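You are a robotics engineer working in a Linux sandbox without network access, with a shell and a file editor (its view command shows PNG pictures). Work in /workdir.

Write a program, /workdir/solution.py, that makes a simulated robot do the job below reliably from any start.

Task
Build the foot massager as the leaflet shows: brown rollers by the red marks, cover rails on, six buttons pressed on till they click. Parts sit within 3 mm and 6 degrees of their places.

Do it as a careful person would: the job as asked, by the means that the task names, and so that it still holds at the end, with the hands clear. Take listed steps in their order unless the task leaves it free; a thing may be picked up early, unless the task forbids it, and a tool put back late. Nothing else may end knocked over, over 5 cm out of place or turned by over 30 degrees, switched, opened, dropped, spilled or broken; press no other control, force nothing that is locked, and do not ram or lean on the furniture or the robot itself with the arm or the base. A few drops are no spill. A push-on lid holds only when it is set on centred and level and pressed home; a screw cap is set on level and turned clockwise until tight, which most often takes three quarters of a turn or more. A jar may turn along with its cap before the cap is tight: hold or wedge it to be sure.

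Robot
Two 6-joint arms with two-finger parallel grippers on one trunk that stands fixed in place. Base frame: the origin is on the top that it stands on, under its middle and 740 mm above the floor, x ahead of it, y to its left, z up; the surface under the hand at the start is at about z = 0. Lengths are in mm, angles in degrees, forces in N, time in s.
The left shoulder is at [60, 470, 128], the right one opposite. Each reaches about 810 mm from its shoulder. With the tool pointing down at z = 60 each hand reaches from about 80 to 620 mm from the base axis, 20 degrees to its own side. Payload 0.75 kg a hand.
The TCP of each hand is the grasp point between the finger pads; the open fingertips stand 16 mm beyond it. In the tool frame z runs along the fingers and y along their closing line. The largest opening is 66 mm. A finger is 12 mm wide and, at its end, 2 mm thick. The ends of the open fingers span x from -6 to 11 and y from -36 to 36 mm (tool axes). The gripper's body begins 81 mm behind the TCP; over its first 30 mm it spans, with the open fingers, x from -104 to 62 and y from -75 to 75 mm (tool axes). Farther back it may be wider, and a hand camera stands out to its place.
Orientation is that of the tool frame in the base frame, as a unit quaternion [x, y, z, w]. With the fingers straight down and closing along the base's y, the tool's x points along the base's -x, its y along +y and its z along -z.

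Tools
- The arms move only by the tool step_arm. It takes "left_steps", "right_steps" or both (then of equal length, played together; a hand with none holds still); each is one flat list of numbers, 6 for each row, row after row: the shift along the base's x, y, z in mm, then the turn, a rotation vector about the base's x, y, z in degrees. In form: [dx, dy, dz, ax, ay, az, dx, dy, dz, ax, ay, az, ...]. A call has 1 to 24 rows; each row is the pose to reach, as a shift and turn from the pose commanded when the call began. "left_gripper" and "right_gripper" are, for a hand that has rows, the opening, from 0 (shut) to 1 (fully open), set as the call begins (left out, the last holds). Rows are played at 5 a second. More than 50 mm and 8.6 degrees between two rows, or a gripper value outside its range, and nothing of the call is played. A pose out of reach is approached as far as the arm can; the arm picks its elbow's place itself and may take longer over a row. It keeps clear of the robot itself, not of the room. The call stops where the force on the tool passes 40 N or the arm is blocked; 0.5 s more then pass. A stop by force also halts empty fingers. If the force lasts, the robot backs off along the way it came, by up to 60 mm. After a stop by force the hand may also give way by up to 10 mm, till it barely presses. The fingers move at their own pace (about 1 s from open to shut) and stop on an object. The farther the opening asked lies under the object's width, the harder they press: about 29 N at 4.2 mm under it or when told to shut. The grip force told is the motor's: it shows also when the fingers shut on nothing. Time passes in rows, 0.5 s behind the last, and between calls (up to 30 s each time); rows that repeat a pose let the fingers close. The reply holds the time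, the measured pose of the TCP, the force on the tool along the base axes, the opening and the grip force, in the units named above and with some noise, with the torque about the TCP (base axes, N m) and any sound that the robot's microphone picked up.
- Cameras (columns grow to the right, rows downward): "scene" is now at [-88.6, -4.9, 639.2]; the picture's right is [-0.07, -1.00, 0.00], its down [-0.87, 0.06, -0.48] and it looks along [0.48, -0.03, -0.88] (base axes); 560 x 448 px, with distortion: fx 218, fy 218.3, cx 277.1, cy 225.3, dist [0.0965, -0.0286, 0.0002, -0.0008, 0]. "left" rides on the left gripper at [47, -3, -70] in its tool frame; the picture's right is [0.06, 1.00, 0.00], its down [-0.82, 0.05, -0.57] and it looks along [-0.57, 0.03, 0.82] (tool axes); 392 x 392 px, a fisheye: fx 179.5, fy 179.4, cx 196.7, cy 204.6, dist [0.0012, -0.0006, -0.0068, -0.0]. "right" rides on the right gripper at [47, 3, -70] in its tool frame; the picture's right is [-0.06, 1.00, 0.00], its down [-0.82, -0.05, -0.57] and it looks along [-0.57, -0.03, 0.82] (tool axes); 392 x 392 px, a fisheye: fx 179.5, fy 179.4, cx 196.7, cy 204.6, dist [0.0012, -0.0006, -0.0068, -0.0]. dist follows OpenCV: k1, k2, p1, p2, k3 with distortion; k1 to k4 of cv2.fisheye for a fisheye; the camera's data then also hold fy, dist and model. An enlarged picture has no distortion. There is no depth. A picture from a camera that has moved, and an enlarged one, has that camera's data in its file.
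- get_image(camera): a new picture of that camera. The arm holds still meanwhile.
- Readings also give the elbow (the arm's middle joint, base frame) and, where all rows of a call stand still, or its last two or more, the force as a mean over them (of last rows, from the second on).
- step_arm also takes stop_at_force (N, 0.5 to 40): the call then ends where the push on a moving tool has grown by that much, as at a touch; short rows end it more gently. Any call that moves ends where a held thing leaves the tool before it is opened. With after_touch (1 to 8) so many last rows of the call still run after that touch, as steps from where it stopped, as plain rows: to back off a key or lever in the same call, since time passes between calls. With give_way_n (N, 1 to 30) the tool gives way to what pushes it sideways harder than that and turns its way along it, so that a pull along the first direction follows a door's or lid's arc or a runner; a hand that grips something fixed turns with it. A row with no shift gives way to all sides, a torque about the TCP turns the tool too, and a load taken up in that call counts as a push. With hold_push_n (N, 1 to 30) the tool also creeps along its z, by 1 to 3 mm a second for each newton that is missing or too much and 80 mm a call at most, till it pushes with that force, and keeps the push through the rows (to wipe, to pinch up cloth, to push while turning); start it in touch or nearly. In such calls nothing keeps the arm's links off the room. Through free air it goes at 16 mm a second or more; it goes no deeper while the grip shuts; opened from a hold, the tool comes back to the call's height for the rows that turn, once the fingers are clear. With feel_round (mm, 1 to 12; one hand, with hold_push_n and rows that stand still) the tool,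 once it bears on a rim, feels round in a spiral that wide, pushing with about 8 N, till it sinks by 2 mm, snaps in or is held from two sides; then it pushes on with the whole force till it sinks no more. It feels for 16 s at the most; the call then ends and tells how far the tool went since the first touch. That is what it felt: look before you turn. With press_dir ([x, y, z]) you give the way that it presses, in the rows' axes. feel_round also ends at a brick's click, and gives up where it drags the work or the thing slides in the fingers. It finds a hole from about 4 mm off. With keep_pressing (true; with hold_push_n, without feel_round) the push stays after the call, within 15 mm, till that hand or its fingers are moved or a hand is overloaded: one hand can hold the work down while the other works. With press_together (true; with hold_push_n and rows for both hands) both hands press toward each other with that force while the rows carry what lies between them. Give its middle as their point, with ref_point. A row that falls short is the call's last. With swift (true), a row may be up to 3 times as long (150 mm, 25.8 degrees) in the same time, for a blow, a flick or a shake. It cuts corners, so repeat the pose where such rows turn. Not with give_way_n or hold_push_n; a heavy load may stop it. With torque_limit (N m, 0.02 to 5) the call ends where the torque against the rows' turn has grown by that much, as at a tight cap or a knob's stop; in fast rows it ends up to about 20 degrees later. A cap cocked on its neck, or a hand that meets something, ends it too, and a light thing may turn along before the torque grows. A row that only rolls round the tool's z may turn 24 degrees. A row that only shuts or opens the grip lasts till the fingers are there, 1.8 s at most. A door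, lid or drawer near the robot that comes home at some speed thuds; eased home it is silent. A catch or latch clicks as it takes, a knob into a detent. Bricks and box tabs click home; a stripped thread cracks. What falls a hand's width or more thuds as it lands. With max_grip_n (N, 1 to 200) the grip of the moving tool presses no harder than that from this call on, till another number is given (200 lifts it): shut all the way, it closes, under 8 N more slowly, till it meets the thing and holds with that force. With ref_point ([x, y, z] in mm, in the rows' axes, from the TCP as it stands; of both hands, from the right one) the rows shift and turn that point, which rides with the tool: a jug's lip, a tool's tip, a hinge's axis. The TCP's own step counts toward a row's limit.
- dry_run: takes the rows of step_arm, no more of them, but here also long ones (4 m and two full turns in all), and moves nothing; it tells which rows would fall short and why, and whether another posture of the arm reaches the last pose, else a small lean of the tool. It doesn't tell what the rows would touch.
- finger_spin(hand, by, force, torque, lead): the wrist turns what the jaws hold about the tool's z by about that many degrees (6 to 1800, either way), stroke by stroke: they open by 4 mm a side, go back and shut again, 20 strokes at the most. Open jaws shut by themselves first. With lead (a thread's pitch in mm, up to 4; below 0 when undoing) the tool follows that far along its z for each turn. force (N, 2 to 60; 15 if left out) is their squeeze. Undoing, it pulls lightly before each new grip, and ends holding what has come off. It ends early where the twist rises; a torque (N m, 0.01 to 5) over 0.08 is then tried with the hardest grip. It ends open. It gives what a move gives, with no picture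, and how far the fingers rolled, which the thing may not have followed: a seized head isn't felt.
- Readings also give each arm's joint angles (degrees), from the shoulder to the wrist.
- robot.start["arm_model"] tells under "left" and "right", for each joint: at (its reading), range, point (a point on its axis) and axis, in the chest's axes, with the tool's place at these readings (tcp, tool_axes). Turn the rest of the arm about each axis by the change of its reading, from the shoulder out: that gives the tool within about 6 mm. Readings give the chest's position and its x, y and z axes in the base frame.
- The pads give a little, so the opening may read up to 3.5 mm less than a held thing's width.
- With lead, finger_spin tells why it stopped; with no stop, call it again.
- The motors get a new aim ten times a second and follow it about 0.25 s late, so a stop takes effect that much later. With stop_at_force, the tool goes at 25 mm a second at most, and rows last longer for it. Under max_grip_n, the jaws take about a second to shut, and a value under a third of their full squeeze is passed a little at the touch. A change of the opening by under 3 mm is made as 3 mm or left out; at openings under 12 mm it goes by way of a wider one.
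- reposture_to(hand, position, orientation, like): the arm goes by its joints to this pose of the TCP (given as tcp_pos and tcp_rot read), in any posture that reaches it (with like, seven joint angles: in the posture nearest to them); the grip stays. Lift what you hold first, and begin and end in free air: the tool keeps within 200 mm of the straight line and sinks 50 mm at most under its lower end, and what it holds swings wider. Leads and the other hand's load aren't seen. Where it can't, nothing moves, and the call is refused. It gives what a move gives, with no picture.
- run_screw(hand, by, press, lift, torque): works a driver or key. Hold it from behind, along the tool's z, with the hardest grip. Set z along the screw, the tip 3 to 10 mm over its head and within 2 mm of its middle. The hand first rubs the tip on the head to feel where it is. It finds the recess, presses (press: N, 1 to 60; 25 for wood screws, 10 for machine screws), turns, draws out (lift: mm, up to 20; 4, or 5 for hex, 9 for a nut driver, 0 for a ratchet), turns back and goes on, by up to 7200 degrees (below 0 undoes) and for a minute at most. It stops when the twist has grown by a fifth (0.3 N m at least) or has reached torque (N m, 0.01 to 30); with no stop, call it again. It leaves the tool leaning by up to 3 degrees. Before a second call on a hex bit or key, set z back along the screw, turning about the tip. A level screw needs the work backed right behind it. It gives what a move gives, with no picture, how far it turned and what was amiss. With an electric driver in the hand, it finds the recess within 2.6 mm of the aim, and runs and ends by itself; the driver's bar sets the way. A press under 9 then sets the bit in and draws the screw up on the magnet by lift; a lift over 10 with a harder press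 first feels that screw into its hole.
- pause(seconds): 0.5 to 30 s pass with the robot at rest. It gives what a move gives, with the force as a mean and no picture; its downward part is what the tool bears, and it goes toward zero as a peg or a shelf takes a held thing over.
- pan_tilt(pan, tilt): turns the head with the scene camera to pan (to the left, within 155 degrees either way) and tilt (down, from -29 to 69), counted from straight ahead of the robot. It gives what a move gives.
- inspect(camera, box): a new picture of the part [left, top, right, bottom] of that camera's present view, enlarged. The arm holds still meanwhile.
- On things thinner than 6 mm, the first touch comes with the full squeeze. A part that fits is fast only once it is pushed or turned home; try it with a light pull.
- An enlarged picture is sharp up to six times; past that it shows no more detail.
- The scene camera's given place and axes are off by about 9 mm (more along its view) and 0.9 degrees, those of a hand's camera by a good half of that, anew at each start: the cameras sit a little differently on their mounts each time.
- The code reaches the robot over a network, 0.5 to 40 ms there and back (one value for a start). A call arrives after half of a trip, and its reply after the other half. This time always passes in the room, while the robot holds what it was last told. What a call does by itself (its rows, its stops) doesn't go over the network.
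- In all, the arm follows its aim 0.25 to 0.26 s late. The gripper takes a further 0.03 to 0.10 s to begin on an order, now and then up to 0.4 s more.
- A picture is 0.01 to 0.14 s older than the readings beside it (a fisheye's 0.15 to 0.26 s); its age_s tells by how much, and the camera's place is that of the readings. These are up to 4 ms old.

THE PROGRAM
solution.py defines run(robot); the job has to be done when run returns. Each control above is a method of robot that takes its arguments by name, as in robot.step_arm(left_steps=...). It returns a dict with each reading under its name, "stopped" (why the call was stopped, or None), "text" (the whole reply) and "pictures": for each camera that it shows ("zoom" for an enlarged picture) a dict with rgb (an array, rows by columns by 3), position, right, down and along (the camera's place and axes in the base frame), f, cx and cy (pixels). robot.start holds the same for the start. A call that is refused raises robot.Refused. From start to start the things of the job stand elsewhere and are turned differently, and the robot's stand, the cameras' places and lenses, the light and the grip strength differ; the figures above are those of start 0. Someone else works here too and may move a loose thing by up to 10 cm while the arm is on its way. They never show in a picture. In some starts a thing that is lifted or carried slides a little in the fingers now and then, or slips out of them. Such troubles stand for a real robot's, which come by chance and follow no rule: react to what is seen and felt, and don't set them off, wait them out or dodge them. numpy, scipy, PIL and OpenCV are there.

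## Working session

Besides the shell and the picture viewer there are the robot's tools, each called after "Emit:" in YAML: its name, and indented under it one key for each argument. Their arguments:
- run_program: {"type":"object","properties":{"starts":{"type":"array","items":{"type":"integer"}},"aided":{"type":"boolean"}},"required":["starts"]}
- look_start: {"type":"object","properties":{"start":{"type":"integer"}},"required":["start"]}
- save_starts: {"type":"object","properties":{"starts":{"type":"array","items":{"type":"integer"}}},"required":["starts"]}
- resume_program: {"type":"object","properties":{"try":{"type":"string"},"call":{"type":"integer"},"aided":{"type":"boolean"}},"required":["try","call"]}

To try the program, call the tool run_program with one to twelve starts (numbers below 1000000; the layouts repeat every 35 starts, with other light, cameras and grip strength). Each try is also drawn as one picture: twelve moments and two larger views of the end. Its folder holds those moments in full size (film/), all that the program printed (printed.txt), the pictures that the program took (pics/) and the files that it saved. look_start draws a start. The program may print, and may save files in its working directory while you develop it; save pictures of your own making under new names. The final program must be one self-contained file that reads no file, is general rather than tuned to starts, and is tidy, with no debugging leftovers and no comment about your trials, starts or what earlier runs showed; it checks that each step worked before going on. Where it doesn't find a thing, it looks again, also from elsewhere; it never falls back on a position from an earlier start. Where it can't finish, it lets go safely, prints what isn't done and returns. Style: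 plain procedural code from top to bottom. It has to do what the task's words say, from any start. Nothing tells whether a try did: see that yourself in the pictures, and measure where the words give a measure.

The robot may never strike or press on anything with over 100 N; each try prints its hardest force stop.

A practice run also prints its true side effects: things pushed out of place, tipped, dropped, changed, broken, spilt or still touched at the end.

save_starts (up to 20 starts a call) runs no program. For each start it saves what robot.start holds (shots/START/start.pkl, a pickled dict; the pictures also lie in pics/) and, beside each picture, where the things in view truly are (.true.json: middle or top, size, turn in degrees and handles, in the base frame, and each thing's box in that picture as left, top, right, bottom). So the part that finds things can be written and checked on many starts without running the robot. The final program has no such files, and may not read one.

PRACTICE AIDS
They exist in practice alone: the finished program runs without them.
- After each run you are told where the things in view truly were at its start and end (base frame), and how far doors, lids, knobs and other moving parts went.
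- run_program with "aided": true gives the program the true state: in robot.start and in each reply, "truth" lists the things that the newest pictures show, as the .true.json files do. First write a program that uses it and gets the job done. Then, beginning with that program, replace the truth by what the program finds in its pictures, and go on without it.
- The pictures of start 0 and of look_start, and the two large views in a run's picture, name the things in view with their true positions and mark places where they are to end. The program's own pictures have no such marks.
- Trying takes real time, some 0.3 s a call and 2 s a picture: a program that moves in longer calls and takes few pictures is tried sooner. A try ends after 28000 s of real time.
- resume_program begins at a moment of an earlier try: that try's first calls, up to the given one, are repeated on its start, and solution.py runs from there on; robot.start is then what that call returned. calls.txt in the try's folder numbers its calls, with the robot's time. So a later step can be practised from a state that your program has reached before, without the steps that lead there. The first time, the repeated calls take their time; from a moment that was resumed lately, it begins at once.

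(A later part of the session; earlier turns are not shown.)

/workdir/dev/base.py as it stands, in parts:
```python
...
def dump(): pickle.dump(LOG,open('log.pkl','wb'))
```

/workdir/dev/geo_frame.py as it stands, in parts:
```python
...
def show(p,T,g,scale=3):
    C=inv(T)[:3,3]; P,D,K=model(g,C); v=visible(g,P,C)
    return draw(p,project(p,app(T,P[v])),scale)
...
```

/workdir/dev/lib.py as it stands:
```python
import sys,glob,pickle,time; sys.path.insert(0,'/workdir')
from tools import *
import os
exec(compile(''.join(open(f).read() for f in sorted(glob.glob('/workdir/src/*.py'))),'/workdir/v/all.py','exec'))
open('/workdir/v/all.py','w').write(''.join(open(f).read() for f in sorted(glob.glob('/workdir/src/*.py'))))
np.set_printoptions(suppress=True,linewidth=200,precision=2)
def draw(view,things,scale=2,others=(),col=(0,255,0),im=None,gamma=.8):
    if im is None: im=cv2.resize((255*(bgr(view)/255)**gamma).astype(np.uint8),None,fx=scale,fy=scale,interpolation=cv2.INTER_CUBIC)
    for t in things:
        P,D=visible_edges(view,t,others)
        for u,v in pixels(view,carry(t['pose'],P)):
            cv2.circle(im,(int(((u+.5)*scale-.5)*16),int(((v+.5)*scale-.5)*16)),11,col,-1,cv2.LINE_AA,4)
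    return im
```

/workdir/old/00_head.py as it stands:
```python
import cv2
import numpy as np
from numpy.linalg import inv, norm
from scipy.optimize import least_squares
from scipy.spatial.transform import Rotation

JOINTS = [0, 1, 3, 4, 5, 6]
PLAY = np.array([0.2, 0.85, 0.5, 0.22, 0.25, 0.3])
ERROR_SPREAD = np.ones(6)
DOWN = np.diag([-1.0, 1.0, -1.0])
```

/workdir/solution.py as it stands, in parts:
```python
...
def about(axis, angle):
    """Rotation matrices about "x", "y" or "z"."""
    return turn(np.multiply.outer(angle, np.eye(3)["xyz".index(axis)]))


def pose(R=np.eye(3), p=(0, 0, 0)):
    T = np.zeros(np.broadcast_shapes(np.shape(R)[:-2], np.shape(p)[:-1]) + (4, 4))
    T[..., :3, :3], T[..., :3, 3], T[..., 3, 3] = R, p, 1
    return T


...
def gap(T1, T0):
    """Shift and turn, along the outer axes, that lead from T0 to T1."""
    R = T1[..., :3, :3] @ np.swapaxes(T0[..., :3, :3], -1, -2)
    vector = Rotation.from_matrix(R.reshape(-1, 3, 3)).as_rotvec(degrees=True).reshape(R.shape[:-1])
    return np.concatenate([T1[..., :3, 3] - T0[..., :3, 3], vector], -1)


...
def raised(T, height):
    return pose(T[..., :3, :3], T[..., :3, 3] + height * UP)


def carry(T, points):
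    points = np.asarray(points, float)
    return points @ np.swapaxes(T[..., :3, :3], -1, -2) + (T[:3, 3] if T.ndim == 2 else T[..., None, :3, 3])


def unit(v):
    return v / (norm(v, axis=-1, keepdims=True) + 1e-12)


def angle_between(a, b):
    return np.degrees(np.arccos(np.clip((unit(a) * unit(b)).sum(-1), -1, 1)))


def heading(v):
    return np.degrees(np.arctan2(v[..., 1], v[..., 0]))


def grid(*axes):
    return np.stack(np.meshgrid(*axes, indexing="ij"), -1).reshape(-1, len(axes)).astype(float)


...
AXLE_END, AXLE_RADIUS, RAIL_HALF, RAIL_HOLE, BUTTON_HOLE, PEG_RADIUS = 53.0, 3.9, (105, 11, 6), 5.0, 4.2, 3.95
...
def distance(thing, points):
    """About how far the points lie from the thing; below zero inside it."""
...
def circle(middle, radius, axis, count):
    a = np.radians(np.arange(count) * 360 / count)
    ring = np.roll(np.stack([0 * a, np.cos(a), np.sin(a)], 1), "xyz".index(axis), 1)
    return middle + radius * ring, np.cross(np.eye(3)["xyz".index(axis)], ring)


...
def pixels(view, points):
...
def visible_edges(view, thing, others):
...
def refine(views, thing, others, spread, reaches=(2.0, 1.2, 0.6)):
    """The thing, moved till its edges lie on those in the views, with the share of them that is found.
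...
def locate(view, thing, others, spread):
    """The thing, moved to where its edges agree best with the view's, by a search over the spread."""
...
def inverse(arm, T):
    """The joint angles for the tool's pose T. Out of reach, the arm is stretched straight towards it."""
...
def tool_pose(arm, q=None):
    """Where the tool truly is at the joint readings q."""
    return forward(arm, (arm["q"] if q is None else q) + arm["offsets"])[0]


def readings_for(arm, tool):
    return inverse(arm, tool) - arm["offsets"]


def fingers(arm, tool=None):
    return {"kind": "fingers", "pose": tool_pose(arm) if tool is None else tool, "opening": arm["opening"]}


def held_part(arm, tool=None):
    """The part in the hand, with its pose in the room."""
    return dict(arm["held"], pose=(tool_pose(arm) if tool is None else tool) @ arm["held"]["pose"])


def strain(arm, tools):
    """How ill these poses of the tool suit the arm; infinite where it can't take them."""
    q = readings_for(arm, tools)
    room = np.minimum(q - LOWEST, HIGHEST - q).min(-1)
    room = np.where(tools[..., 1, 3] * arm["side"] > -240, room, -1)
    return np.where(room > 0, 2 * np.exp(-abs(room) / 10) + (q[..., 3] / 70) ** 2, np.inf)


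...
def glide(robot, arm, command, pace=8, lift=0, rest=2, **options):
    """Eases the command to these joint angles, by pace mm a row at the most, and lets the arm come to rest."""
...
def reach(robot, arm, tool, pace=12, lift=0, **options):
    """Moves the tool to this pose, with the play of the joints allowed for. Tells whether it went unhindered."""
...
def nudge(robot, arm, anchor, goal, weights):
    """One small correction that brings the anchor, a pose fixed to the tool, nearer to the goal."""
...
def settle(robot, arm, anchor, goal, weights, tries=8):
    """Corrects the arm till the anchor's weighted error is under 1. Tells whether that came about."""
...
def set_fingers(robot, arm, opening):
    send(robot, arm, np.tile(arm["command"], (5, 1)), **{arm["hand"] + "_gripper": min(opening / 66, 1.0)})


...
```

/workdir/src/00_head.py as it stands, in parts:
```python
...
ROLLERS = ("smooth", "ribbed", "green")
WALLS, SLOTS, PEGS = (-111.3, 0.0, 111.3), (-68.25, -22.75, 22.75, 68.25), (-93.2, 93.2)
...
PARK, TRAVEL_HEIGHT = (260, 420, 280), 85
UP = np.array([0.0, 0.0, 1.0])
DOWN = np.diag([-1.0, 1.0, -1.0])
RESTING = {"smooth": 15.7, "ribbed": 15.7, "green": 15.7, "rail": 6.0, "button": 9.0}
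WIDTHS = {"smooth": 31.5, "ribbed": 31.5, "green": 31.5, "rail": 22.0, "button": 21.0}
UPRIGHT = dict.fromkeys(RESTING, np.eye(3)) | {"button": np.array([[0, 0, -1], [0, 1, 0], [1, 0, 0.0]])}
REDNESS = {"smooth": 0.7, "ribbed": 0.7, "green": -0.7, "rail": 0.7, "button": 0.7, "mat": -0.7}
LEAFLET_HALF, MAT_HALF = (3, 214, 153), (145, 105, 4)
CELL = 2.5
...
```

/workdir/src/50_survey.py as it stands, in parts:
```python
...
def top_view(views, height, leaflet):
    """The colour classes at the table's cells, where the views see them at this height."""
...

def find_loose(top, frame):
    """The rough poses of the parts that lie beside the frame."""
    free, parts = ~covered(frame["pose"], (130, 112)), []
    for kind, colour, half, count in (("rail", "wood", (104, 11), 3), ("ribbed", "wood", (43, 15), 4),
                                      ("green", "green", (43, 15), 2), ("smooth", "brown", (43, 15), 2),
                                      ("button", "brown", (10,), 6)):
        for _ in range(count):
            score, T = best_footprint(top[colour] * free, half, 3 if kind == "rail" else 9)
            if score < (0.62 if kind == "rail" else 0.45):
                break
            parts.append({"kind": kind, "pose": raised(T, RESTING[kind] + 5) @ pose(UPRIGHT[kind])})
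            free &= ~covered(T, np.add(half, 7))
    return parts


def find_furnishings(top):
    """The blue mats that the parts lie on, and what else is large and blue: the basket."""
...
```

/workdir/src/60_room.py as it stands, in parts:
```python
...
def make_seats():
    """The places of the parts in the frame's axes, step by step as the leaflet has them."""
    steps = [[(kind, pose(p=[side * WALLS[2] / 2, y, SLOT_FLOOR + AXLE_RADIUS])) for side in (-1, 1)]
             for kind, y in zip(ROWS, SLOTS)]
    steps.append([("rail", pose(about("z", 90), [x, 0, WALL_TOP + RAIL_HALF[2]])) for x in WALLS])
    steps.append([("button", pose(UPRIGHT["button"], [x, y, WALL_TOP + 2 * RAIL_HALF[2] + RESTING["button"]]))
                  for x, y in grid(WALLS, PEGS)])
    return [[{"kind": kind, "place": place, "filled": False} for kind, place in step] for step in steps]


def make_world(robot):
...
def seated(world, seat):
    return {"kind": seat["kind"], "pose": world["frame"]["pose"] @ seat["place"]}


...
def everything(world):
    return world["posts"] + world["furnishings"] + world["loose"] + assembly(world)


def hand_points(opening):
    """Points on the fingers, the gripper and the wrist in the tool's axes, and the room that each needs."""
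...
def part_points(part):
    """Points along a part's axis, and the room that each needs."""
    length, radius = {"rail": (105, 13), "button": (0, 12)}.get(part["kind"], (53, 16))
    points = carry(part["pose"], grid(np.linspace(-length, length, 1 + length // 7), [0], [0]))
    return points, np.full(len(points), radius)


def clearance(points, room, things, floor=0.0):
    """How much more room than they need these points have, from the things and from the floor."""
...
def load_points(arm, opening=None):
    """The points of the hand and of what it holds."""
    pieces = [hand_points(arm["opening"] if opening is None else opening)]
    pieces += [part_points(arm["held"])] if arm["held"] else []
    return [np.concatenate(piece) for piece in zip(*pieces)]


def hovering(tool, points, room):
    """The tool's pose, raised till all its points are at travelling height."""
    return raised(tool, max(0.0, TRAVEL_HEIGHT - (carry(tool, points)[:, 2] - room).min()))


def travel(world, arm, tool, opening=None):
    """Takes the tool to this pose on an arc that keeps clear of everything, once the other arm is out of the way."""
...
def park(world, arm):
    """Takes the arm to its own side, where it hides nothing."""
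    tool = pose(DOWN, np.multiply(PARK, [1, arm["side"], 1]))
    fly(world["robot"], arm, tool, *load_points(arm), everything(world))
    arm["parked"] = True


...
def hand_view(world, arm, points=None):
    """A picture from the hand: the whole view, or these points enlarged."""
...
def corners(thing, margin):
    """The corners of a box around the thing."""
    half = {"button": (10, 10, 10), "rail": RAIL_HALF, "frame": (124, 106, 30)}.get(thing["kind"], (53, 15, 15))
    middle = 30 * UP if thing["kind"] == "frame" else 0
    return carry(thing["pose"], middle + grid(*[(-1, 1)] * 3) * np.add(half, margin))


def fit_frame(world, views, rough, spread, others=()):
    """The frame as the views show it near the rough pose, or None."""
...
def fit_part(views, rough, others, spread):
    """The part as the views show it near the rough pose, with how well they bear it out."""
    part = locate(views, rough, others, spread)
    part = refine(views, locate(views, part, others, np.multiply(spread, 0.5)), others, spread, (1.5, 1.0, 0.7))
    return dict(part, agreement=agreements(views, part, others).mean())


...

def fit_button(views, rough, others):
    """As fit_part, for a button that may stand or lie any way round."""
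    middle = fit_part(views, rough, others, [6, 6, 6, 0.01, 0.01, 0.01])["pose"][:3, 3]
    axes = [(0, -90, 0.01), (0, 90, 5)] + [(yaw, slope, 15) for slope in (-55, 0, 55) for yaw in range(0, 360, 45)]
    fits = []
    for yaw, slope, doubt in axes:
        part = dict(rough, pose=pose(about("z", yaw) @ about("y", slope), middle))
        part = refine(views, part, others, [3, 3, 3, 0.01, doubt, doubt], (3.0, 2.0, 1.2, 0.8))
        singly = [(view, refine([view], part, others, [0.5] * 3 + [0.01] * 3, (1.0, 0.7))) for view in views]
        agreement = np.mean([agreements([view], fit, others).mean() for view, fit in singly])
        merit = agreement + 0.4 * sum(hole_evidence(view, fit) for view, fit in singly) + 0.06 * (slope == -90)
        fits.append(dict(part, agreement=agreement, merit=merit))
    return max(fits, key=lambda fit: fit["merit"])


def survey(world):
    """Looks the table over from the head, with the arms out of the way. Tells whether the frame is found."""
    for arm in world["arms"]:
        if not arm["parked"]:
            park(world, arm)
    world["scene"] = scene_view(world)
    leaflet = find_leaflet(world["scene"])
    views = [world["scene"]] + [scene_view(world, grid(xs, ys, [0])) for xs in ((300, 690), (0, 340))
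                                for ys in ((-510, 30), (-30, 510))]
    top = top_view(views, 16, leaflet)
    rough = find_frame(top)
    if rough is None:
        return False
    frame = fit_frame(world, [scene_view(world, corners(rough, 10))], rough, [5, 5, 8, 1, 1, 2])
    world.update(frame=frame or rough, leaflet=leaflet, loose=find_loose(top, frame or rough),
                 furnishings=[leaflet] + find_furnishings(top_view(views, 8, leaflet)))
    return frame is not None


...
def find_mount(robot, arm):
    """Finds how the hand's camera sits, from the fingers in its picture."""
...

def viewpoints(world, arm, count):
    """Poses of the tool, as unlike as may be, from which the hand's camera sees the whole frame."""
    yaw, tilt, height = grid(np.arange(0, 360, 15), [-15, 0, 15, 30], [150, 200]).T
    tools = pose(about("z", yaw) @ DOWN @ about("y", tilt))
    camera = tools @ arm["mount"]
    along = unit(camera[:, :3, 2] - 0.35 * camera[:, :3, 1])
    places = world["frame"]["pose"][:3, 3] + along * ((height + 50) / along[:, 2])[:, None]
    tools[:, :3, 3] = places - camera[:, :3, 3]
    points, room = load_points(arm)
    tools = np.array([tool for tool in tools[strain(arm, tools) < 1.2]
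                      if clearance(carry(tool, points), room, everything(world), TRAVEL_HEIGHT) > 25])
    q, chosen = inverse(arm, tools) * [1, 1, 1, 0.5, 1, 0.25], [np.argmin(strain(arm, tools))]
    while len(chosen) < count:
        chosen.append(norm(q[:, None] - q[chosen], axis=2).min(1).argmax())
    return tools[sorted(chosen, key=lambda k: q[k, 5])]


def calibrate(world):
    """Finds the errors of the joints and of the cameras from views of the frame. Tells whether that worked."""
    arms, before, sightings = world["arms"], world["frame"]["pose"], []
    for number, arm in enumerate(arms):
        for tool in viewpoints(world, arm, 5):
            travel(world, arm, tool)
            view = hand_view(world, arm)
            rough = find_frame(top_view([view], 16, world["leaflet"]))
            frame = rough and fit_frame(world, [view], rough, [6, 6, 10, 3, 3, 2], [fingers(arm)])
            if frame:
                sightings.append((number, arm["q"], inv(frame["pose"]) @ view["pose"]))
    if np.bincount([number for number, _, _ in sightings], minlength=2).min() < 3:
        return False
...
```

```bash
cd /workdir && python3 - <<'E'
s=open('src/60_room.py').read()
s=s.replace('''def fit_button(views, rough, others):
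    """As fit_part, for a button that may stand or lie any way round."""
    middle = fit_part(views, rough, others, [6, 6, 6, 0.01, 0.01, 0.01])["pose"][:3, 3]
    axes = [(0, -90, 0.01), (0, 90, 5)] + [(yaw, slope, 15) for slope in (-55, 0, 55) for yaw in range(0, 360, 45)]
    fits = []
    for yaw, slope, doubt in axes:
        part = dict(rough, pose=pose(about("z", yaw) @ about("y", slope), middle))
        part = refine(views, part, others, [3, 3, 3, 0.01, doubt, doubt], (3.0, 2.0, 1.2, 0.8))
''','''def lies_flat(middle, things):
    """Whether a button there rests on the bare table or well on a mat, with nothing to lean on."""
    for thing in things:
        if thing["kind"] == "mat":
            if -2 < (abs(carry(inv(thing["pose"]), middle)) - MAT_HALF)[:2].max() < 16:
                return False
        elif distance(thing, middle) < 13:
            return False
    return True


def fit_button(views, rough, others):
    """As fit_part, for a button that may stand or lie any way round."""
    rough = dict(rough, pose=pose(UPRIGHT["button"], rough["pose"][:3, 3]))
    middle = fit_part(views, rough, others, [6, 6, 6, 0.01, 0.01, 0.01])["pose"][:3, 3]
    axes = [(0, -90, 0.01, 0.01), (0, 90, 0.01, 0.01)] + [(yaw, 0, 0.01, 15) for yaw in range(0, 360, 30)]
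    if not lies_flat(middle, others):
        axes += [(yaw, slope, 15, 15) for slope in (-55, 55) for yaw in range(0, 360, 45)]
    fits = []
    for yaw, slope, *doubt in axes:
        part = dict(rough, pose=pose(about("z", yaw) @ about("y", slope), middle))
        part = refine(views, part, others, [3, 3, 3, 0.01, *doubt], (3.0, 2.0, 1.2, 0.8))
''')
s=s.replace("+ 0.06 * (slope == -90)","+ 0.04 * (slope == -90)")
a=s.index('def viewpoints'); b=s.index('def calibrate')
s=s[:a]+'''def viewpoints(world, arm, target, tilts, ranges):
    """Poses of the tool, the easiest first, from which the hand's camera sees the target above the fingers."""
    yaw, tilt, way = grid(np.arange(0, 360, 15), tilts, ranges).T
    tools = pose(about("z", yaw) @ DOWN @ about("y", tilt))
    camera = tools @ arm["mount"]
    tools[:, :3, 3] = target - unit(camera[:, :3, 2] - 0.3 * camera[:, :3, 1]) * way[:, None] - camera[:, :3, 3]
    points, room = load_points(arm)
    costs = strain(arm, tools)
    return np.array([tools[k] for k in np.argsort(costs) if costs[k] < 1.5
                     and clearance(carry(tools[k], points), room, everything(world), TRAVEL_HEIGHT - 20) > 15])


def unlike(arm, tools, count):
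    """So many of the tool's poses, as unlike each other as may be."""
    q, chosen = inverse(arm, tools) * [1, 1, 1, 0.5, 1, 0.25], [0]
    while len(chosen) < count:
        chosen.append(norm(q[:, None] - q[chosen], axis=2).min(1).argmax())
    return tools[sorted(chosen, key=lambda k: q[k, 5])]


'''+s[b:]
s=s.replace("for tool in viewpoints(world, arm, 5):","for tool in unlike(arm, viewpoints(world, arm, before[:3, 3], (-20, 0, 20), (230, 280)), 6):")
s=s.replace('''"filled": False}''','''"filled": False}''').replace("SLOT_FLOOR + AXLE_RADIUS","SLOT_FLOOR + AXLE_RADIUS")
open('src/60_room.py','w').write(s)
E
cat > src/70_plan.py <<'E'
# ---------------------------------------------------------------- planning

def grips(kind):
    """Poses that such a part may have in the tool's axes, and what speaks against each."""
    pitches = np.arange(-180, 180, 7.5) if kind == "button" else np.arange(-37.5, 46, 7.5)
    depth = {"rail": 10.5, "button": 8.0}.get(kind, 4.0)
    pitch, shallower, along = grid(pitches, (0, 2), (0, -2 * SLOTS[2]) if kind == "rail" else [0]).T
    places = np.stack([0 * pitch + FINGER_MIDDLE, 0 * pitch, depth + shallower], 1)
    poses = pose(about("y", pitch) @ DOWN @ UPRIGHT[kind], places) @ pose(p=np.outer(-along, [1, 0, 0]))
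    return poses, 0.3 * shallower + 0.7 * (kind == "rail") * (along == 0)


def alike(kind, T):
    """The poses in which such a part looks just as it does at T."""
    rolls = about("x", [0] if kind == "rail" else np.arange(0, 360, 7.5))
    turns = pose(rolls if kind == "button" else np.r_[rolls, about("z", 180) @ rolls])
    return (T[..., None, :, :] @ turns).reshape(-1, 4, 4)


def effort(arm, tools):
    """What speaks against working with the tool in these poses."""
    tilt, slope = angle_between(tools[..., :3, 2], -UP), 90 - angle_between(tools[..., :3, 1], UP)
    cost = strain(arm, tools) + (tilt / 32) ** 2 + (slope / 18) ** 2 + 0.5 * strain(arm, raised(tools, 60))
    return np.where((tilt < 50) & (abs(slope) < 25), cost, np.inf)


def easiest(arm, grip, goals, opening, things):
    """The cost and the number of the goal that the arm serves best with this grip, clear of the things."""
    tools = goals @ inv(grip)
    costs, (points, room) = effort(arm, tools), hand_points(opening)
    for k in np.argsort(costs)[:16]:
        if costs[k] == np.inf:
            break
        spare = clearance(carry(np.array([tools[k], raised(tools[k], 12), raised(tools[k], 40)]), points), room, things)
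        if spare > 0:
            return costs[k], k
    return np.inf, None


def seat_goals(world, seats):
    return alike(seats[0]["kind"], np.array([seated(world, seat)["pose"] for seat in seats]))


def ways_down(kind, grip):
    """The tool's tilts at which the part may be set on the table, with the work that is then still left."""
    tilts = np.arange(-45, 36, 2.5)
    R = DOWN @ about("y", tilts) @ grip[:3, :3]
    if kind == "button":
        leaning = angle_between(R[:, :, 0], UP)
        left = np.select([leaning < 18, abs(leaning - 88) < 17], [leaning / 30, 5 + abs(leaning - 88) / 30], np.inf)
    else:
        left = np.where(angle_between(R[:, :, 2], UP) < 2, 0, np.inf)
    return tilts, left + (tilts / 45) ** 2


def ready_to_fit(part):
    return part["kind"] != "button" or part["pose"][2, 0] > 0.995


def plan(world, part, seats, arms=None):
    """The best way to take the part: the arm, the grip and the tool's pose. None if there is none."""
    kind, things = part["kind"], [thing for thing in everything(world) if thing is not part]
    (poses, costs), starts, goals = grips(kind), alike(kind, part["pose"]), seat_goals(world, seats)
    options, best = [], {"cost": np.inf}
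    fitting = {arm["hand"]: np.array([effort(arm, goals @ inv(grip)).min() if grip[2, 0 if kind == "button" else 2] < -0.6
                                      else np.inf for grip in poses]) for arm in world["arms"]}
    relay = RELAY + min(min(onward.min() for onward in fitting.values()), 10)
    for arm in arms or world["arms"]:
        for grip, cost, onward in zip(poses, costs + effort(arm, starts @ inv(poses)[:, None]).min(1), fitting[arm["hand"]]):
            if cost < np.inf:
                options.append((cost + relay + ways_down(kind, grip)[1].min(), arm, grip, None))
                options += [(cost + CARE * onward, arm, grip, onward)] if ready_to_fit(part) else []
    for bound, arm, grip, onward in sorted(options, key=lambda option: option[0]):
        if bound >= best["cost"]:
            break
        cost, k = easiest(arm, grip, starts, WIDTHS[kind] + 11, things)
        cost += bound - effort(arm, starts @ inv(grip)).min()
        if onward is not None and cost < best["cost"]:
            cost += CARE * (easiest(arm, grip, goals, WIDTHS[kind] + 5, things)[0] - onward)
        if cost < best["cost"]:
            best = {"cost": cost, "arm": arm, "grip": grip, "pose": starts[k], "direct": onward is not None}
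    return best if "arm" in best else None


def place_to_set_down(world, arm, seats):
    """A pose of the tool that sets its part on the bare table, where the work can best go on. Or None."""
    part, things = arm["held"], everything(world)
    kind, (tilts, left) = part["kind"], ways_down(part["kind"], part["pose"])
    spots = grid(np.arange(50, 500, 20), np.arange(-420, 421, 20), [5])
    spots = spots[np.min([distance(thing, spots) for thing in things], 0) > 32] * [1, 1, 0]
    goals = seat_goals(world, seats)
    taker = min(world["arms"], key=lambda other: norm(goals[:, :3, 3] - other["shoulder"], axis=1).min())
    points, room = hand_points(WIDTHS[kind] + 8)
    found = []
    for tilt, work in sorted(zip(tilts, left), key=lambda pair: pair[1])[:4]:
        yaws = np.arange(0, 360, 15)
        tools = pose(about("z", yaws) @ DOWN @ about("y", tilt))
        lying = (tools[0] @ part["pose"])[2, 0]
        height = RESTING[kind] if kind != "button" else max(10.45 * np.sqrt(1 - lying ** 2) + 6.4 * abs(lying), 9 * (
            np.sqrt(1 - lying ** 2) + abs(lying)) if lying > 0 else 0, 9)
        places = spots[:, None] + (height + 0.7) * UP - (tools @ part["pose"])[:, :3, 3]
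        tools = pose(tools[:, :3, :3], places).reshape(-1, 4, 4)
        far = norm(tools[:, :3, 3] - (taker if work < 5 else arm)["shoulder"], axis=1)
        costs = work + effort(arm, tools) + ((far - 380) / 160) ** 2
        for k in np.argsort(costs)[:150]:
            laid = dict(part, pose=tools[k] @ part["pose"])
            if costs[k] == np.inf or len(found) >= 6:
                break
            if any(norm(gap(tools[k], other)) < 70 for _, other in found):
                continue
            body, girth = part_points(laid)
            if (clearance(body, girth + 12, things, -50) > 0
                    and clearance(carry(tools[k], points), room, things) > 0):
                onward = plan(world, at_rest(laid), seats)
                found += [(work + effort(arm, tools[k]) + onward["cost"], tools[k])] if onward else []
        if found:
            return min(found, key=lambda pair: pair[0])[1]
    return None


def at_rest(part):
    """The part as it lies once it is let go just over the table."""
    T, kind = part["pose"], part["kind"]
    if kind == "button" and T[2, 0] > 0.8:
        return {"kind": kind, "pose": pose(UPRIGHT[kind], [*T[:2, 3], RESTING[kind]])}
    height = WIDTHS[kind] / 2 if kind == "button" else RESTING[kind]
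    return {"kind": kind, "pose": pose(about("z", heading(T[:3, 0])), [*T[:2, 3], height])}


E
cat > src/80_job.py <<'E'
# ---------------------------------------------------------------- taking a part

def spread_of(kind, shift, swing):
    """How far a part's pose may be off; the roll of a turned part doesn't show."""
    return [shift] * 3 + ([0.01] * 3 if kind == "button" else [swing / 2 if kind == "rail" else 0.01, swing, swing])


def hover_over(world, arm, tool, opening=None):
    points, room = load_points(arm, opening)
    return travel(world, arm, hovering(tool, points, room), opening)


def examine(world, part, job):
    """Looks at a loose part from the hand and corrects its pose. Tells whether it is there."""
    arm, views, opening = job["arm"], [], WIDTHS[part["kind"]] + 14
    others = [thing for thing in everything(world) if thing is not part]
    if part["kind"] == "button":
        for tool in viewpoints(world, arm, part["pose"][:3, 3], (-25, -15), (190,))[:1]:
            travel(world, arm, tool, opening)
            views.append(hand_view(world, arm, corners(part, 12)))
    hover_over(world, arm, job["pose"] @ inv(job["grip"]), opening)
    views.append(hand_view(world, arm, corners(part, 12)))
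    if part["kind"] == "button":
        for mat in [thing for thing in others if thing["kind"] == "mat"]:
            fit = refine(views, locate(views, mat, [part], [3, 3, 1, 0.1, 0.1, 0.5]), [part], [3, 3, 1, 0.1, 0.1, 0.5])
            mat["pose"] = fit["pose"] if fit["share"] > 0.5 and fit["count"] > 20 else mat["pose"]
        found = fit_button(views, part, others)
    else:
        found = fit_part(views, part, others + [fingers(arm)], spread_of(part["kind"], 5, 5))
    if found["agreement"] < 0.6:
        return False
    part["pose"] = found["pose"]
    return True


def look_at_held(world, arm, swing=6):
    """Measures how the part sits in the fingers. Tells whether it is there."""
    part, kind = arm["held"], arm["held"]["kind"]
    if abs(arm["opening"] - WIDTHS[kind] + 1.3) > 3:
        return False
    middles = [[x, 0, 0] for x in PEGS] if kind == "rail" else [[0, 0, 0]]
    targets = [None] if kind == "rail" else []
    targets += [corners({"kind": kind if kind != "rail" else "button", "pose": held_part(arm)["pose"] @ pose(p=middle)}, 6)
                for middle in middles]
    views = [dict(hand_view(world, arm, points), pose=arm["mount"]) for points in targets]
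    spread = [3, 0.7, 3, 0.01, 0.01, 0.01] if kind == "button" else [3, 0.7, 3, 2 if kind == "rail" else 0.01, swing, 1.5]
    found = fit_part(views, part, [fingers(arm, np.eye(4))], spread)
    if found["agreement"] > 0.45:
        arm["held"] = {"kind": kind, "pose": found["pose"]}
    return found["agreement"] > 0.45


def take(world, part, seats):
    """Picks the part up. Gives the job that it was taken for, or None where that failed."""
    robot, kind, job = world["robot"], part["kind"], plan(world, part, seats)
    if job is None or not examine(world, part, job):
        return None
    job = plan(world, part, seats)
    if job is None:
        return None
    arm, grip, others = job["arm"], job["grip"], [thing for thing in everything(world) if thing is not part]
    target = dict(part, pose=job["pose"])
    hover_over(world, arm, target["pose"] @ inv(grip), WIDTHS[kind] + 12)
    for height in (None, 22):
        if height and not reach(robot, arm, raised(target["pose"] @ inv(grip), height)):
            return None
        view = hand_view(world, arm, corners(target, 8))
        target = fit_part([view], target, others + [fingers(arm)], spread_of(kind, 1.5 if height else 2.5, 1.5))
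        if target["agreement"] < 0.55:
            return None
    reach(robot, arm, raised(target["pose"] @ inv(grip), 3), 6)
    settle(robot, arm, grip, target["pose"], [1, 1, 1, 0.5, 0.5, 0.5], 4)
    held = inv(tool_pose(arm)) @ target["pose"]
    set_fingers(robot, arm, 0)
    world["loose"] = [thing for thing in world["loose"] if thing is not part]
    arm["held"] = {"kind": kind, "pose": pose(grip[:3, :3], held[:3, 3] * [1, 0, 1])}
    reach(robot, arm, raised(tool_pose(arm), 30), 8)
    return job if look_at_held(world, arm) else None


# ---------------------------------------------------------------- putting a part in its place

def lower(robot, arm, anchor, goal, step=4):
    """Lowers the anchor to the goal, or till it bears on something. Gives the height that is left."""
    weights, heights = np.array([1, 1, 1, 0.5, 0.5, 0.7]), []
    for _ in range(20):
        heights.append((tool_pose(arm) @ anchor)[2, 3] - goal[2, 3])
        if heights[-1] < 0.6 or len(heights) > 3 and heights[-4] - heights[-1] < 1.5:
            break
        if nudge(robot, arm, anchor, raised(goal, max(heights[-1] - step, -0.4)), weights)["stopped"]:
            break
    return (tool_pose(arm) @ anchor)[2, 3] - goal[2, 3]


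def let_go(world, arm):
    """Opens the fingers a little and draws them up and away."""
    kind, arm["held"] = arm["held"]["kind"], None
    set_fingers(world["robot"], arm, WIDTHS[kind] + 5)
    reach(world["robot"], arm, raised(tool_pose(arm), 30), 6)


def set_down(world, arm, seats):
    """Sets the held part on the table, for a better grip or for the other hand."""
    robot, tool = world["robot"], place_to_set_down(world, arm, seats)
    if tool is None:
        return False
    hover_over(world, arm, tool)
    if not look_at_held(world, arm):
        return False
    reach(robot, arm, raised(tool, 7))
    lower(robot, arm, arm["held"]["pose"], tool @ arm["held"]["pose"], 3)
    world["loose"].append(at_rest(held_part(arm)))
    let_go(world, arm)
    return True


def look_at_frame(world, arm, seat, spread):
    """Measures where the frame stands, from the hand. Tells whether it is there."""
    near = corners({"kind": "button", "pose": seated(world, seat)["pose"]}, 35)
    views = [hand_view(world, arm), hand_view(world, arm, near)]
    frame = fit_frame(world, views, world["frame"], spread, [fingers(arm)] + ([held_part(arm)] if arm["held"] else []))
    world["frame"] = frame or world["frame"]
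    return frame is not None


def press(world, arm, goal):
    robot = world["robot"]
    for k in range(14):
        q = readings_for(arm, raised(tool_pose(arm), -2.0)) - arm["q"]
        reply = glide(robot, arm, arm["command"] + q, 3, rest=3)
        print("   press", k, gap(held_part(arm)["pose"], goal)[:3], arm["force"], reply["stopped"], {k: v for k, v in reply.items() if "sound" in k or "hear" in k})
        if "click" in reply["text"]:
            print(reply["text"])
            return True
        if reply["stopped"] or arm["force"][2] > 33:
            break
    return False


def fit_on(world, arm, seats):
    """Puts the held part in one of the seats. Tells whether it sits there."""
    robot, kind = world["robot"], arm["held"]["kind"]
    goals = seat_goals(world, seats)
    _, k = easiest(arm, arm["held"]["pose"], goals, WIDTHS[kind] + 5, everything(world))
    if k is None:
        return False
    seat, place = seats[k * len(seats) // len(goals)], inv(world["frame"]["pose"]) @ goals[k]
    hover_over(world, arm, goals[k] @ inv(arm["held"]["pose"]))
    if not look_at_held(world, arm) or not look_at_frame(world, arm, seat, [4, 4, 4, 1, 1, 2]):
        return False
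    for attempt in range(3):
        reach(robot, arm, raised(world["frame"]["pose"] @ place, GATES[kind] + 4) @ inv(arm["held"]["pose"]), 6)
        if not look_at_held(world, arm) or not look_at_frame(world, arm, seat, [1.5, 1.5, 1.5, 0.5, 0.5, 0.5]):
            return False
        goal, anchor = world["frame"]["pose"] @ place, arm["held"]["pose"]
        settle(robot, arm, anchor, raised(goal, GATES[kind]), AIMS[kind], 12)
        left = lower(robot, arm, anchor, goal)
        if kind == "button":
            press(world, arm, goal)
            left = 0
        if left < 2:
            seat["filled"] = True
            let_go(world, arm)
            return True
    return False


def build(world):
    for step in world["steps"]:
        for attempt in range(6 * len(step)):
            seats = [seat for seat in step if not seat["filled"]]
            if not seats:
                break
            jobs = [(plan(world, part, seats), part) for part in world["loose"] if part["kind"] == seats[0]["kind"]]
            jobs = sorted([pair for pair in jobs if pair[0]], key=lambda pair: pair[0]["cost"])
            job = take(world, jobs[0][1], seats) if jobs else None
            if job and (job["direct"] and fit_on(world, job["arm"], seats) or set_down(world, job["arm"], seats)):
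                continue
            return False
    return True


def run(robot):
    world = make_world(robot)
    for arm in world["arms"]:
        find_mount(robot, arm)
    robot.pan_tilt(pan=0, tilt=60)
    if any(survey(world) and calibrate(world) for _ in range(3)):
        print(build(world))
    for arm in world["arms"]:
        park(world, arm)
E
python3 - <<'E'
s=open('/workdir/src/00_head.py').read()
s=s.replace('LEAFLET_HALF,','''GATES = {"smooth": 22, "ribbed": 22, "green": 22, "rail": 23.5, "button": 11.5}
AIMS = {kind: (1.7, 1.7, 0.5, 0.5, 0.5, 1.2) for kind in ROLLERS} | {"rail": (2.5, 2.5, 0.5, 0.8, 0.8, 4),
                                                                     "button": (2.5, 2.5, 0.5, 0.3, 0.3, 0.05)}
FINGER_MIDDLE, RELAY, CARE = 3.6, 3.0, 1.5
LEAFLET_HALF,''')
open('/workdir/src/00_head.py','w').write(s)
E
cat > dev/tail.py <<'E'


# ======== development tail
import pickle, time, traceback
np.set_printoptions(suppress=True,linewidth=200,precision=2)
DBG={'n':0,'depth':0,'calls':0,'t':0,'world':None,'rec':[]}
def _say(*a): print('[%d %.0fs]'%(DBG['calls'],DBG['t'])+' '*DBG['depth'],*a,flush=True)
def _p(T): return '(%.1f %.1f %.1f|%.0f %.0f)'%(*T[:3,3],heading(T[:3,0]),angle_between(T[:3,0],UP))
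def _strip(v): return {k:x for k,x in v.items() if k not in('image','fields')}
def _draw(view,things,others):
    im=cv2.resize((255*(np.clip(view['image'][:,:,::-1],0,255)/255)**.85).astype(np.uint8),None,fx=1.5,fy=1.5,interpolation=cv2.INTER_CUBIC)
    for t in things:
        P,D=visible_edges(view,t,others)
        for u,v in pixels(view,carry(t['pose'],P)): cv2.circle(im,(int(((u+.5)*1.5-.5)*16),int(((v+.5)*1.5-.5)*16)),9,(0,255,0) if t['kind']!='green' else (0,0,255),-1,cv2.LINE_AA,4)
    return im
def _save(tag,views,thing,others,args):
    DBG['n']+=1; name='f%03d_%s'%(DBG['n'],tag)
    ims=[_draw(v,[thing],others) for v in views]; h=max(i.shape[0] for i in ims)
    cv2.imwrite(name+'.jpg',np.concatenate([np.pad(i,((0,h-len(i)),(0,0),(0,0))) for i in ims],1),[cv2.IMWRITE_JPEG_QUALITY,80])
    DBG['rec'].append((name,[_strip(v) for v in views],args,others,thing)); return name
def _wrap(name,after=None,before=None):
    f=globals()[name]
    def g(*a,**k):
        if before: before(*a,**k)
        DBG['depth']+=1
        try: r=f(*a,**k)
        finally: DBG['depth']-=1
        if after: after(r,*a,**k)
        return r
    globals()[name]=g
def _fp(r,views,rough,others,spread=None):
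    _say(_save(r['kind'],views,r,others,(rough,spread)),_p(r['pose']),'moved',gap(r['pose'],rough['pose']),'agr %.2f'%r['agreement'])
def _ff(r,world,views,rough,spread,others=()):
    o=list(others)+[dict(kind=s['kind'],pose=(r or rough)['pose']@s['place']) for st in world['steps'] for s in st if s['filled']]
    _say(_save('frame',views,r or rough,o,(rough,spread)),*((_p(r['pose']),'moved',gap(r['pose'],rough['pose']),'agr %.2f sh %.2f'%(r['agreement'],r['share'])) if r else ['NOT FOUND']))
_wrap('fit_part',_fp); _wrap('fit_button',_fp); _wrap('fit_frame',_ff)
_wrap('take',lambda r,w,p,s:_say('take ->',r and (r['arm']['hand'],'direct' if r['direct'] else 'relay','cost %.1f'%r['cost'],'tilt %.0f'%angle_between(tool_pose(r['arm'])[:3,2],-UP),'open',r['arm']['opening'])),lambda w,p,s:_say('TAKE',p['kind'],_p(p['pose'])))
_wrap('settle',lambda r,ro,arm,an,goal,*a:_say('settle',r,gap(tool_pose(arm)@an,goal)))
_wrap('lower',lambda r,ro,arm,an,goal,*a:_say('lower',gap(tool_pose(arm)@an,goal),arm['force']))
_wrap('fit_on',lambda r,w,arm,s:_say('fit_on ->',r)); _wrap('set_down',lambda r,w,arm,s:_say('set_down ->',r,_p(w['loose'][-1]['pose'])))
_wrap('survey',lambda r,w:_say('survey',r,[(p['kind'][:3],*p['pose'][:2,3].astype(int).tolist()) for p in w['loose']]))
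_wrap('calibrate',lambda r,w:_say('calibrate',r,[a['offsets'] for a in w['arms']]))
_wrap('make_world',lambda r,ro:DBG.update(world=r))
class _Robot:
    def __init__(s,r): s.r=r; s.start=r.start
    def __getattr__(s,n):
        def f(**k):
            r=getattr(s.r,n)(**k); DBG['calls']+=1; DBG['t']=r.get('time_s',DBG['t'])
            if r.get('stopped'): _say('STOPPED',r['stopped'])
            x=[l for l in r.get('text','').split('\n') if any(w in l.lower() for w in('sound','heard','click','thud'))]
            if x: _say('SOUND',x)
            return r
        return f
_run=run
def run(robot):
    t0=time.time()
    try: _run(_Robot(robot))
    except Exception: traceback.print_exc(file=__import__('sys').stdout)
    pickle.dump((DBG['rec'],{k:v for k,v in DBG['world'].items() if k not in('robot','scene')}),open('log.pkl','wb'))
    print('real %.0f s, cpu %.0f'%(time.time()-t0,time.process_time()))
E
cat > mk.sh <<'E'
#!/bin/sh
cd /workdir; if [ "$1" = final ]; then cat src/*.py > solution.py; else cat src/*.py dev/tail.py $1 > solution.py; fi; python3 -m py_compile solution.py
E
chmod +x mk.sh; ./mk.sh
cat > dev/p1.py <<'E'
from lib import *
O,W=pickle.load(open('runs/016_start5/log.pkl','rb'))
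for step in W['steps']:
    for p in W['loose']:
        if p['kind']==step[0]['kind']:
            t0=time.time(); j=plan(W,p,step); print(p['kind'],p['pose'][:3,3],j and (j['arm']['hand'],j['direct'],round(j['cost'],2),j['grip'][:3,3],angle_between((j['pose']@inv(j['grip']))[:3,2],-UP).round()),'%.2f'%(time.time()-t0))
    if step[0]['kind']!='button':
        for s in step: s['filled']=True
W['loose']=[p for p in W['loose'] if p['kind']=='button']
p=W['loose'][0]; p['pose']=pose(about('y',90),[500,-383,9])
for k in range(4):
    t0=time.time(); j=plan(W,p,step[-1:]); a=j['arm']; print(a['hand'],j['direct'],j['cost'],(j['pose']@inv(j['grip']))[:3,2],time.time()-t0)
    if j['direct']: break
    W['loose']=[x for x in W['loose'] if x is not p]; a['held']=dict(kind='button',pose=j['grip']); T=place_to_set_down(W,a,step[-1:]); p=at_rest(held_part(a,T)); print('  down',T[:3,2],held_part(a,T)['pose'][:3,[0,3]].T.ravel(),time.time()-t0); a['held']=None; W['loose'].append(p)
E
python3 dev/p1.py
```

```text
smooth [ 325.  -202.5   20.3] ('right', True, np.float64(0.87), array([3.6, 0. , 4. ]), np.float64(8.0)) 0.04
smooth [367.5 290.   20.3] ('left', True, np.float64(0.32), array([3.6, 0. , 4. ]), np.float64(0.0)) 0.03
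ribbed [300.  290.   20.3] ('left', True, np.float64(0.22), array([3.6, 0. , 4. ]), np.float64(0.0)) 0.03
ribbed [232.5 290.   20.3] ('left', True, np.float64(0.25), array([3.6, 0. , 4. ]), np.float64(0.0)) 0.03
ribbed [ 392.5 -202.5   20.3] ('right', True, np.float64(0.51), array([3.6, 0. , 4. ]), np.float64(0.0)) 0.04
ribbed [ 492.5 -212.5   20.3] ('right', True, np.float64(0.59), array([3.6, 0. , 4. ]), np.float64(0.0)) 0.04
green [140.  -75.   20.5] ('right', True, np.float64(0.28), array([3.6, 0. , 4. ]), np.float64(0.0)) 0.04
green [465.  297.5  20.5] ('left', True, np.float64(0.14), array([3.6, 0. , 4. ]), np.float64(0.0)) 0.03
ribbed [300.  290.   20.3] ('left', True, np.float64(0.14), array([3.6, 0. , 4. ]), np.float64(0.0)) 0.03
ribbed [232.5 290.   20.3] ('left', True, np.float64(0.16), array([3.6, 0. , 4. ]), np.float64(0.0)) 0.03
ribbed [ 392.5 -202.5   20.3] ('right', True, np.float64(0.19), array([3.6, 0. , 4. ]), np.float64(0.0)) 0.03
ribbed [ 492.5 -212.5   20.3] ('right', True, np.float64(0.27), array([3.6, 0. , 4. ]), np.float64(0.0)) 0.03
rail [ 352.5 -280.    11. ] ('right', True, np.float64(1.46), array([ 3.6,  0. , 12.5]), np.float64(0.0)) 0.06
rail [330.  417.5  11. ] ('left', True, np.float64(0.77), array([-41.9,   0. ,  12.5]), np.float64(0.0)) 0.04
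rail [327.5 365.   11. ] ('left', True, np.float64(1.42), array([ 3.6,  0. , 12.5]), np.float64(0.0)) 0.06
button [ 272.5 -357.5   14. ] ('right', True, np.float64(0.16), array([3.6, 0. , 8. ]), np.float64(0.0)) 0.06
button [ 327.5 -392.5   14. ] ('right', True, np.float64(0.12), array([3.6, 0. , 8. ]), np.float64(0.0)) 0.05
button [ 377.5 -332.5   14. ] ('right', True, np.float64(0.69), array([ 3.6,  0. , 10. ]), np.float64(0.0)) 0.09
button [  95.  -312.5   14. ] ('right', True, np.float64(0.5), array([3.6, 0. , 8. ]), np.float64(8.0)) 0.05
button [ 427.5 -332.5   14. ] ('right', True, np.float64(0.67), array([ 3.6,  0. , 10. ]), np.float64(0.0)) 0.09
button [ 487.5 -380.    14. ] ('right', True, np.float64(0.08), array([3.6, 0. , 8. ]), np.float64(0.0)) 0.05
right False 10.877689581819025 [-0.4   0.3  -0.87] 0.04106020927429199
  down [ 0.61 -0.35 -0.71] [   0.84   -0.48   -0.26  150.   -100.     12.45] 0.30219578742980957
right False 5.8622379221702525 [-0.43  0.25 -0.87] 0.041515350341796875
  down [ 0.34  0.59 -0.74] [  0.15   0.26   0.95 210.   180.    11.99] 0.2662544250488281
left True 0.10421756965853932 [ 0.  0. -1.] 0.0349581241607666
```

```bash
cd /workdir && python3 - <<'E'
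s=open('src/50_survey.py').read()
s=s.replace('''def find_loose(top, frame):
    """The rough poses of the parts that lie beside the frame."""''','''def find_loose(top, frame, furnishings, eye):
    """The rough poses of the parts that lie beside the frame, from a top view at the height of a roller's axle."""''')
s=s.replace('''            parts.append({"kind": kind, "pose": raised(T, RESTING[kind] + 5) @ pose(UPRIGHT[kind])})
''','''            on_mat = any(thing["kind"] == "mat" and distance(thing, raised(T, 4)[:3, 3]) < 0 for thing in furnishings)
            height = RESTING[kind] + 2 * MAT_HALF[2] * on_mat
            place = eye + (raised(T, 16)[:3, 3] - eye) * (eye[2] - height) / (eye[2] - 16)
            parts.append({"kind": kind, "pose": pose(T[:3, :3] @ UPRIGHT[kind], place)})
''')
open('src/50_survey.py','w').write(s)
s=open('src/60_room.py').read()
s=s.replace('''    world.update(frame=frame or rough, leaflet=leaflet, loose=find_loose(top, frame or rough),
                 furnishings=[leaflet] + find_furnishings(top_view(views, 8, leaflet)))
''','''    world.update(frame=frame or rough, leaflet=leaflet,
                 furnishings=[leaflet] + find_furnishings(top_view(views, 8, leaflet)))
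    world["loose"] = find_loose(top, world["frame"], world["furnishings"], world["scene"]["pose"][:3, 3])
''')
open('src/60_room.py','w').write(s)
E
./mk.sh
```

```text
(no output)
```

Emit:
run_program:
  starts: [7]

```text
start 7: the program ran to its end; ended at 1904 s after 1256 calls; force stops 1, the hardest at 45 N; side effects: none; picture: runs/017_start7/film.png
truly, at the start (base frame, mm): roller frame middle [308.0, 47.0, 29.0], turned -85.0 degrees; smooth foot roller middle [359.0, 272.0, 23.0], turned -91.0 degrees; ribbed foot roller middle [227.0, 275.0, 23.0], turned -91.0 degrees; knobbed foot roller middle [455.0, 249.0, 24.0], turned -91.0 degrees; ribbed foot roller middle [293.0, 274.0, 23.0], turned -91.0 degrees; smooth foot roller middle [323.0, -200.0, 23.0], turned -90.0 degrees; ribbed foot roller middle [455.0, -200.0, 23.0], turned -90.0 degrees; knobbed foot roller middle [195.0, -144.0, 21.0], turned -177.0 degrees; ribbed foot roller middle [389.0, -200.0, 23.0], turned -90.0 degrees; cover rail middle [327.0, 354.0, 14.0], turned -91.0 degrees; cover rail middle [328.0, 405.0, 14.0], turned -91.0 degrees; cover rail middle [355.0, -281.0, 14.0], turned -90.0 degrees; wooden button middle [230.0, -333.0, 17.0], turned -90.0 degrees; wooden button middle [280.0, -333.0, 17.0], turned -90.0 degrees; wooden button middle [330.0, -333.0, 17.0], turned -90.0 degrees; wooden button middle [380.0, -333.0, 17.0], turned -90.0 degrees
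truly, at the end (base frame, mm): roller frame middle [309.0, 47.0, 29.0], turned -85.0 degrees; smooth foot roller middle [235.0, 95.0, 31.0], turned -85.0 degrees; ribbed foot roller middle [372.0, 109.0, 31.0], turned -85.0 degrees; knobbed foot roller middle [327.0, 105.0, 31.0], turned 95.0 degrees; ribbed foot roller middle [281.0, 101.0, 31.0], turned -85.0 degrees; smooth foot roller middle [245.0, -15.0, 31.0], turned -85.0 degrees; ribbed foot roller middle [456.0, -200.0, 23.0], turned -90.0 degrees; knobbed foot roller middle [336.0, -7.0, 31.0], turned -85.0 degrees; ribbed foot roller middle [383.0, -2.0, 31.0], turned -84.0 degrees; cover rail middle [309.0, 46.0, 42.0], turned -85.0 degrees; cover rail middle [319.0, -64.0, 42.0], turned -85.0 degrees; cover rail middle [299.0, 157.0, 42.0], turned -85.0 degrees; wooden button middle [206.0, 149.0, 57.0], turned 151.0 degrees; wooden button middle [393.0, 59.0, 60.0], turned -178.0 degrees; wooden button middle [362.0, -33.0, 39.0], turned -144.0 degrees; wooden button middle [185.0, 82.0, 11.0], turned -94.0 degrees
180 158) moved [ 0.32 -0.4  -1.86  0.   -0.   -0.  ] agr 1.48
[1186 1792s] take -> ('right', 'relay', 'cost 3.4', 'tilt 5', 'open', 19.5)
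[1190 1802s]  f244_button (3.5 -0.3 11.4|180 158) moved [ 0.34  0.1  -1.3   0.   -0.   -0.  ] agr 1.46
[1193 1807s]  lower [ 0.5  -0.26 -1.07 -0.16  0.04 -0.3 ] [-0.53 -1.41  1.07]
[1195 1812s] set_down -> True (110.4 98.9 9.0|0 0)
[1195 1812s] TAKE button (110.4 98.9 9.0|0 0)
[1202 1825s]   f245_button (109.5 98.8 8.8|-85 0) moved [-0.88 -0.13 -0.15  0.    0.    0.  ] agr 1.24
[1202 1825s]  f246_button (109.5 98.8 8.8|155 0) moved [-0.88 -0.13 -0.2  -0.   -0.    0.  ] agr 1.25
[1204 1828s]  f247_button (109.5 98.0 6.6|-99 0) moved [ 0.02 -0.81 -2.17  0.   -0.    0.  ] agr 1.42
[1206 1830s]  f248_button (109.1 98.1 7.7|-105 0) moved [-0.43  0.07  1.02 -0.   -0.   -0.  ] agr 1.39
[1209 1835s]  settle True [ 0.2   0.47  0.26 -0.24 -0.05 -0.03]
[1212 1839s]  f249_button (4.1 0.4 5.1|-55 180) moved [ 0.89  0.44 -3.18 -0.   -0.   -0.  ] agr 1.27
[1212 1839s] take -> ('left', 'direct', 'cost 0.1', 'tilt 0', 'open', 19.4)
[1215 1845s]  f250_button (4.1 0.4 5.0|-42 180) moved [ 0.07 -0.01 -0.11 -0.   -0.   -0.  ] agr 1.27
[1217 1845s]  f251_frame (302.6 45.6 -0.5|-85 91) moved [-1.61  2.46 -8.3   0.78  0.08  0.18] agr 0.70 sh 0.90
[1219 1848s]  f252_button (2.3 0.5 7.2|-60 180) moved [-1.78  0.08  2.27 -0.   -0.    0.  ] agr 1.28
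[1221 1848s]  f253_frame (301.8 46.4 1.2|-84 91) moved [-0.89  0.8   1.73  0.23 -0.62  0.1 ] agr 0.69 sh 0.94
[1233 1864s]  settle False [ 0.25 -0.53  0.61  0.28  1.36 -0.01]
[1238 1872s]  lower [ 1.38  0.3  -0.24  0.21  0.43  0.19] [ 4.91 -2.42  2.47]
   press 0 [ 1.57  0.49 -1.75] [ 4.47 -2.38  2.66] None {}
   press 1 [ 1.48  0.6  -2.66] [ 4.   -2.09  3.05] None {}
   press 2 [ 1.47  0.28 -3.16] [ 1.78 -0.32  4.56] None {}
   press 3 [ 1.47  0.09 -3.26] [0.27 1.38 7.13] None {}
[1243 1879s]  SOUND ['heard: snap']
   press 4 [ 1.98 -0.1  -4.07] [0.66 0.32 9.9 ] None {'heard': 'snap'}
   press 5 [ 1.98 -0.1  -4.17] [ 1.28  0.62 15.2 ] None {}
   press 6 [ 1.91 -0.12 -4.2 ] [-0.98  2.42 18.3 ] None {}
   press 7 [ 2.02 -0.13 -4.22] [-2.2   3.19 20.72] None {}
   press 8 [ 2.01 -0.15 -4.33] [-2.89  4.21 22.39] None {}
   press 9 [ 2.11 -0.25 -4.33] [-4.06  5.19 25.38] None {}
   press 10 [ 2.14 -0.28 -4.46] [-4.59  5.95 29.84] None {}
   press 11 [ 2.23 -0.28 -4.46] [-6.89  8.02 32.61] None {}
   press 12 [ 2.25 -0.29 -4.48] [-5.88  7.03 34.66] None {}
[1253 1898s] fit_on -> True
True
real 869 s, cpu 80
```

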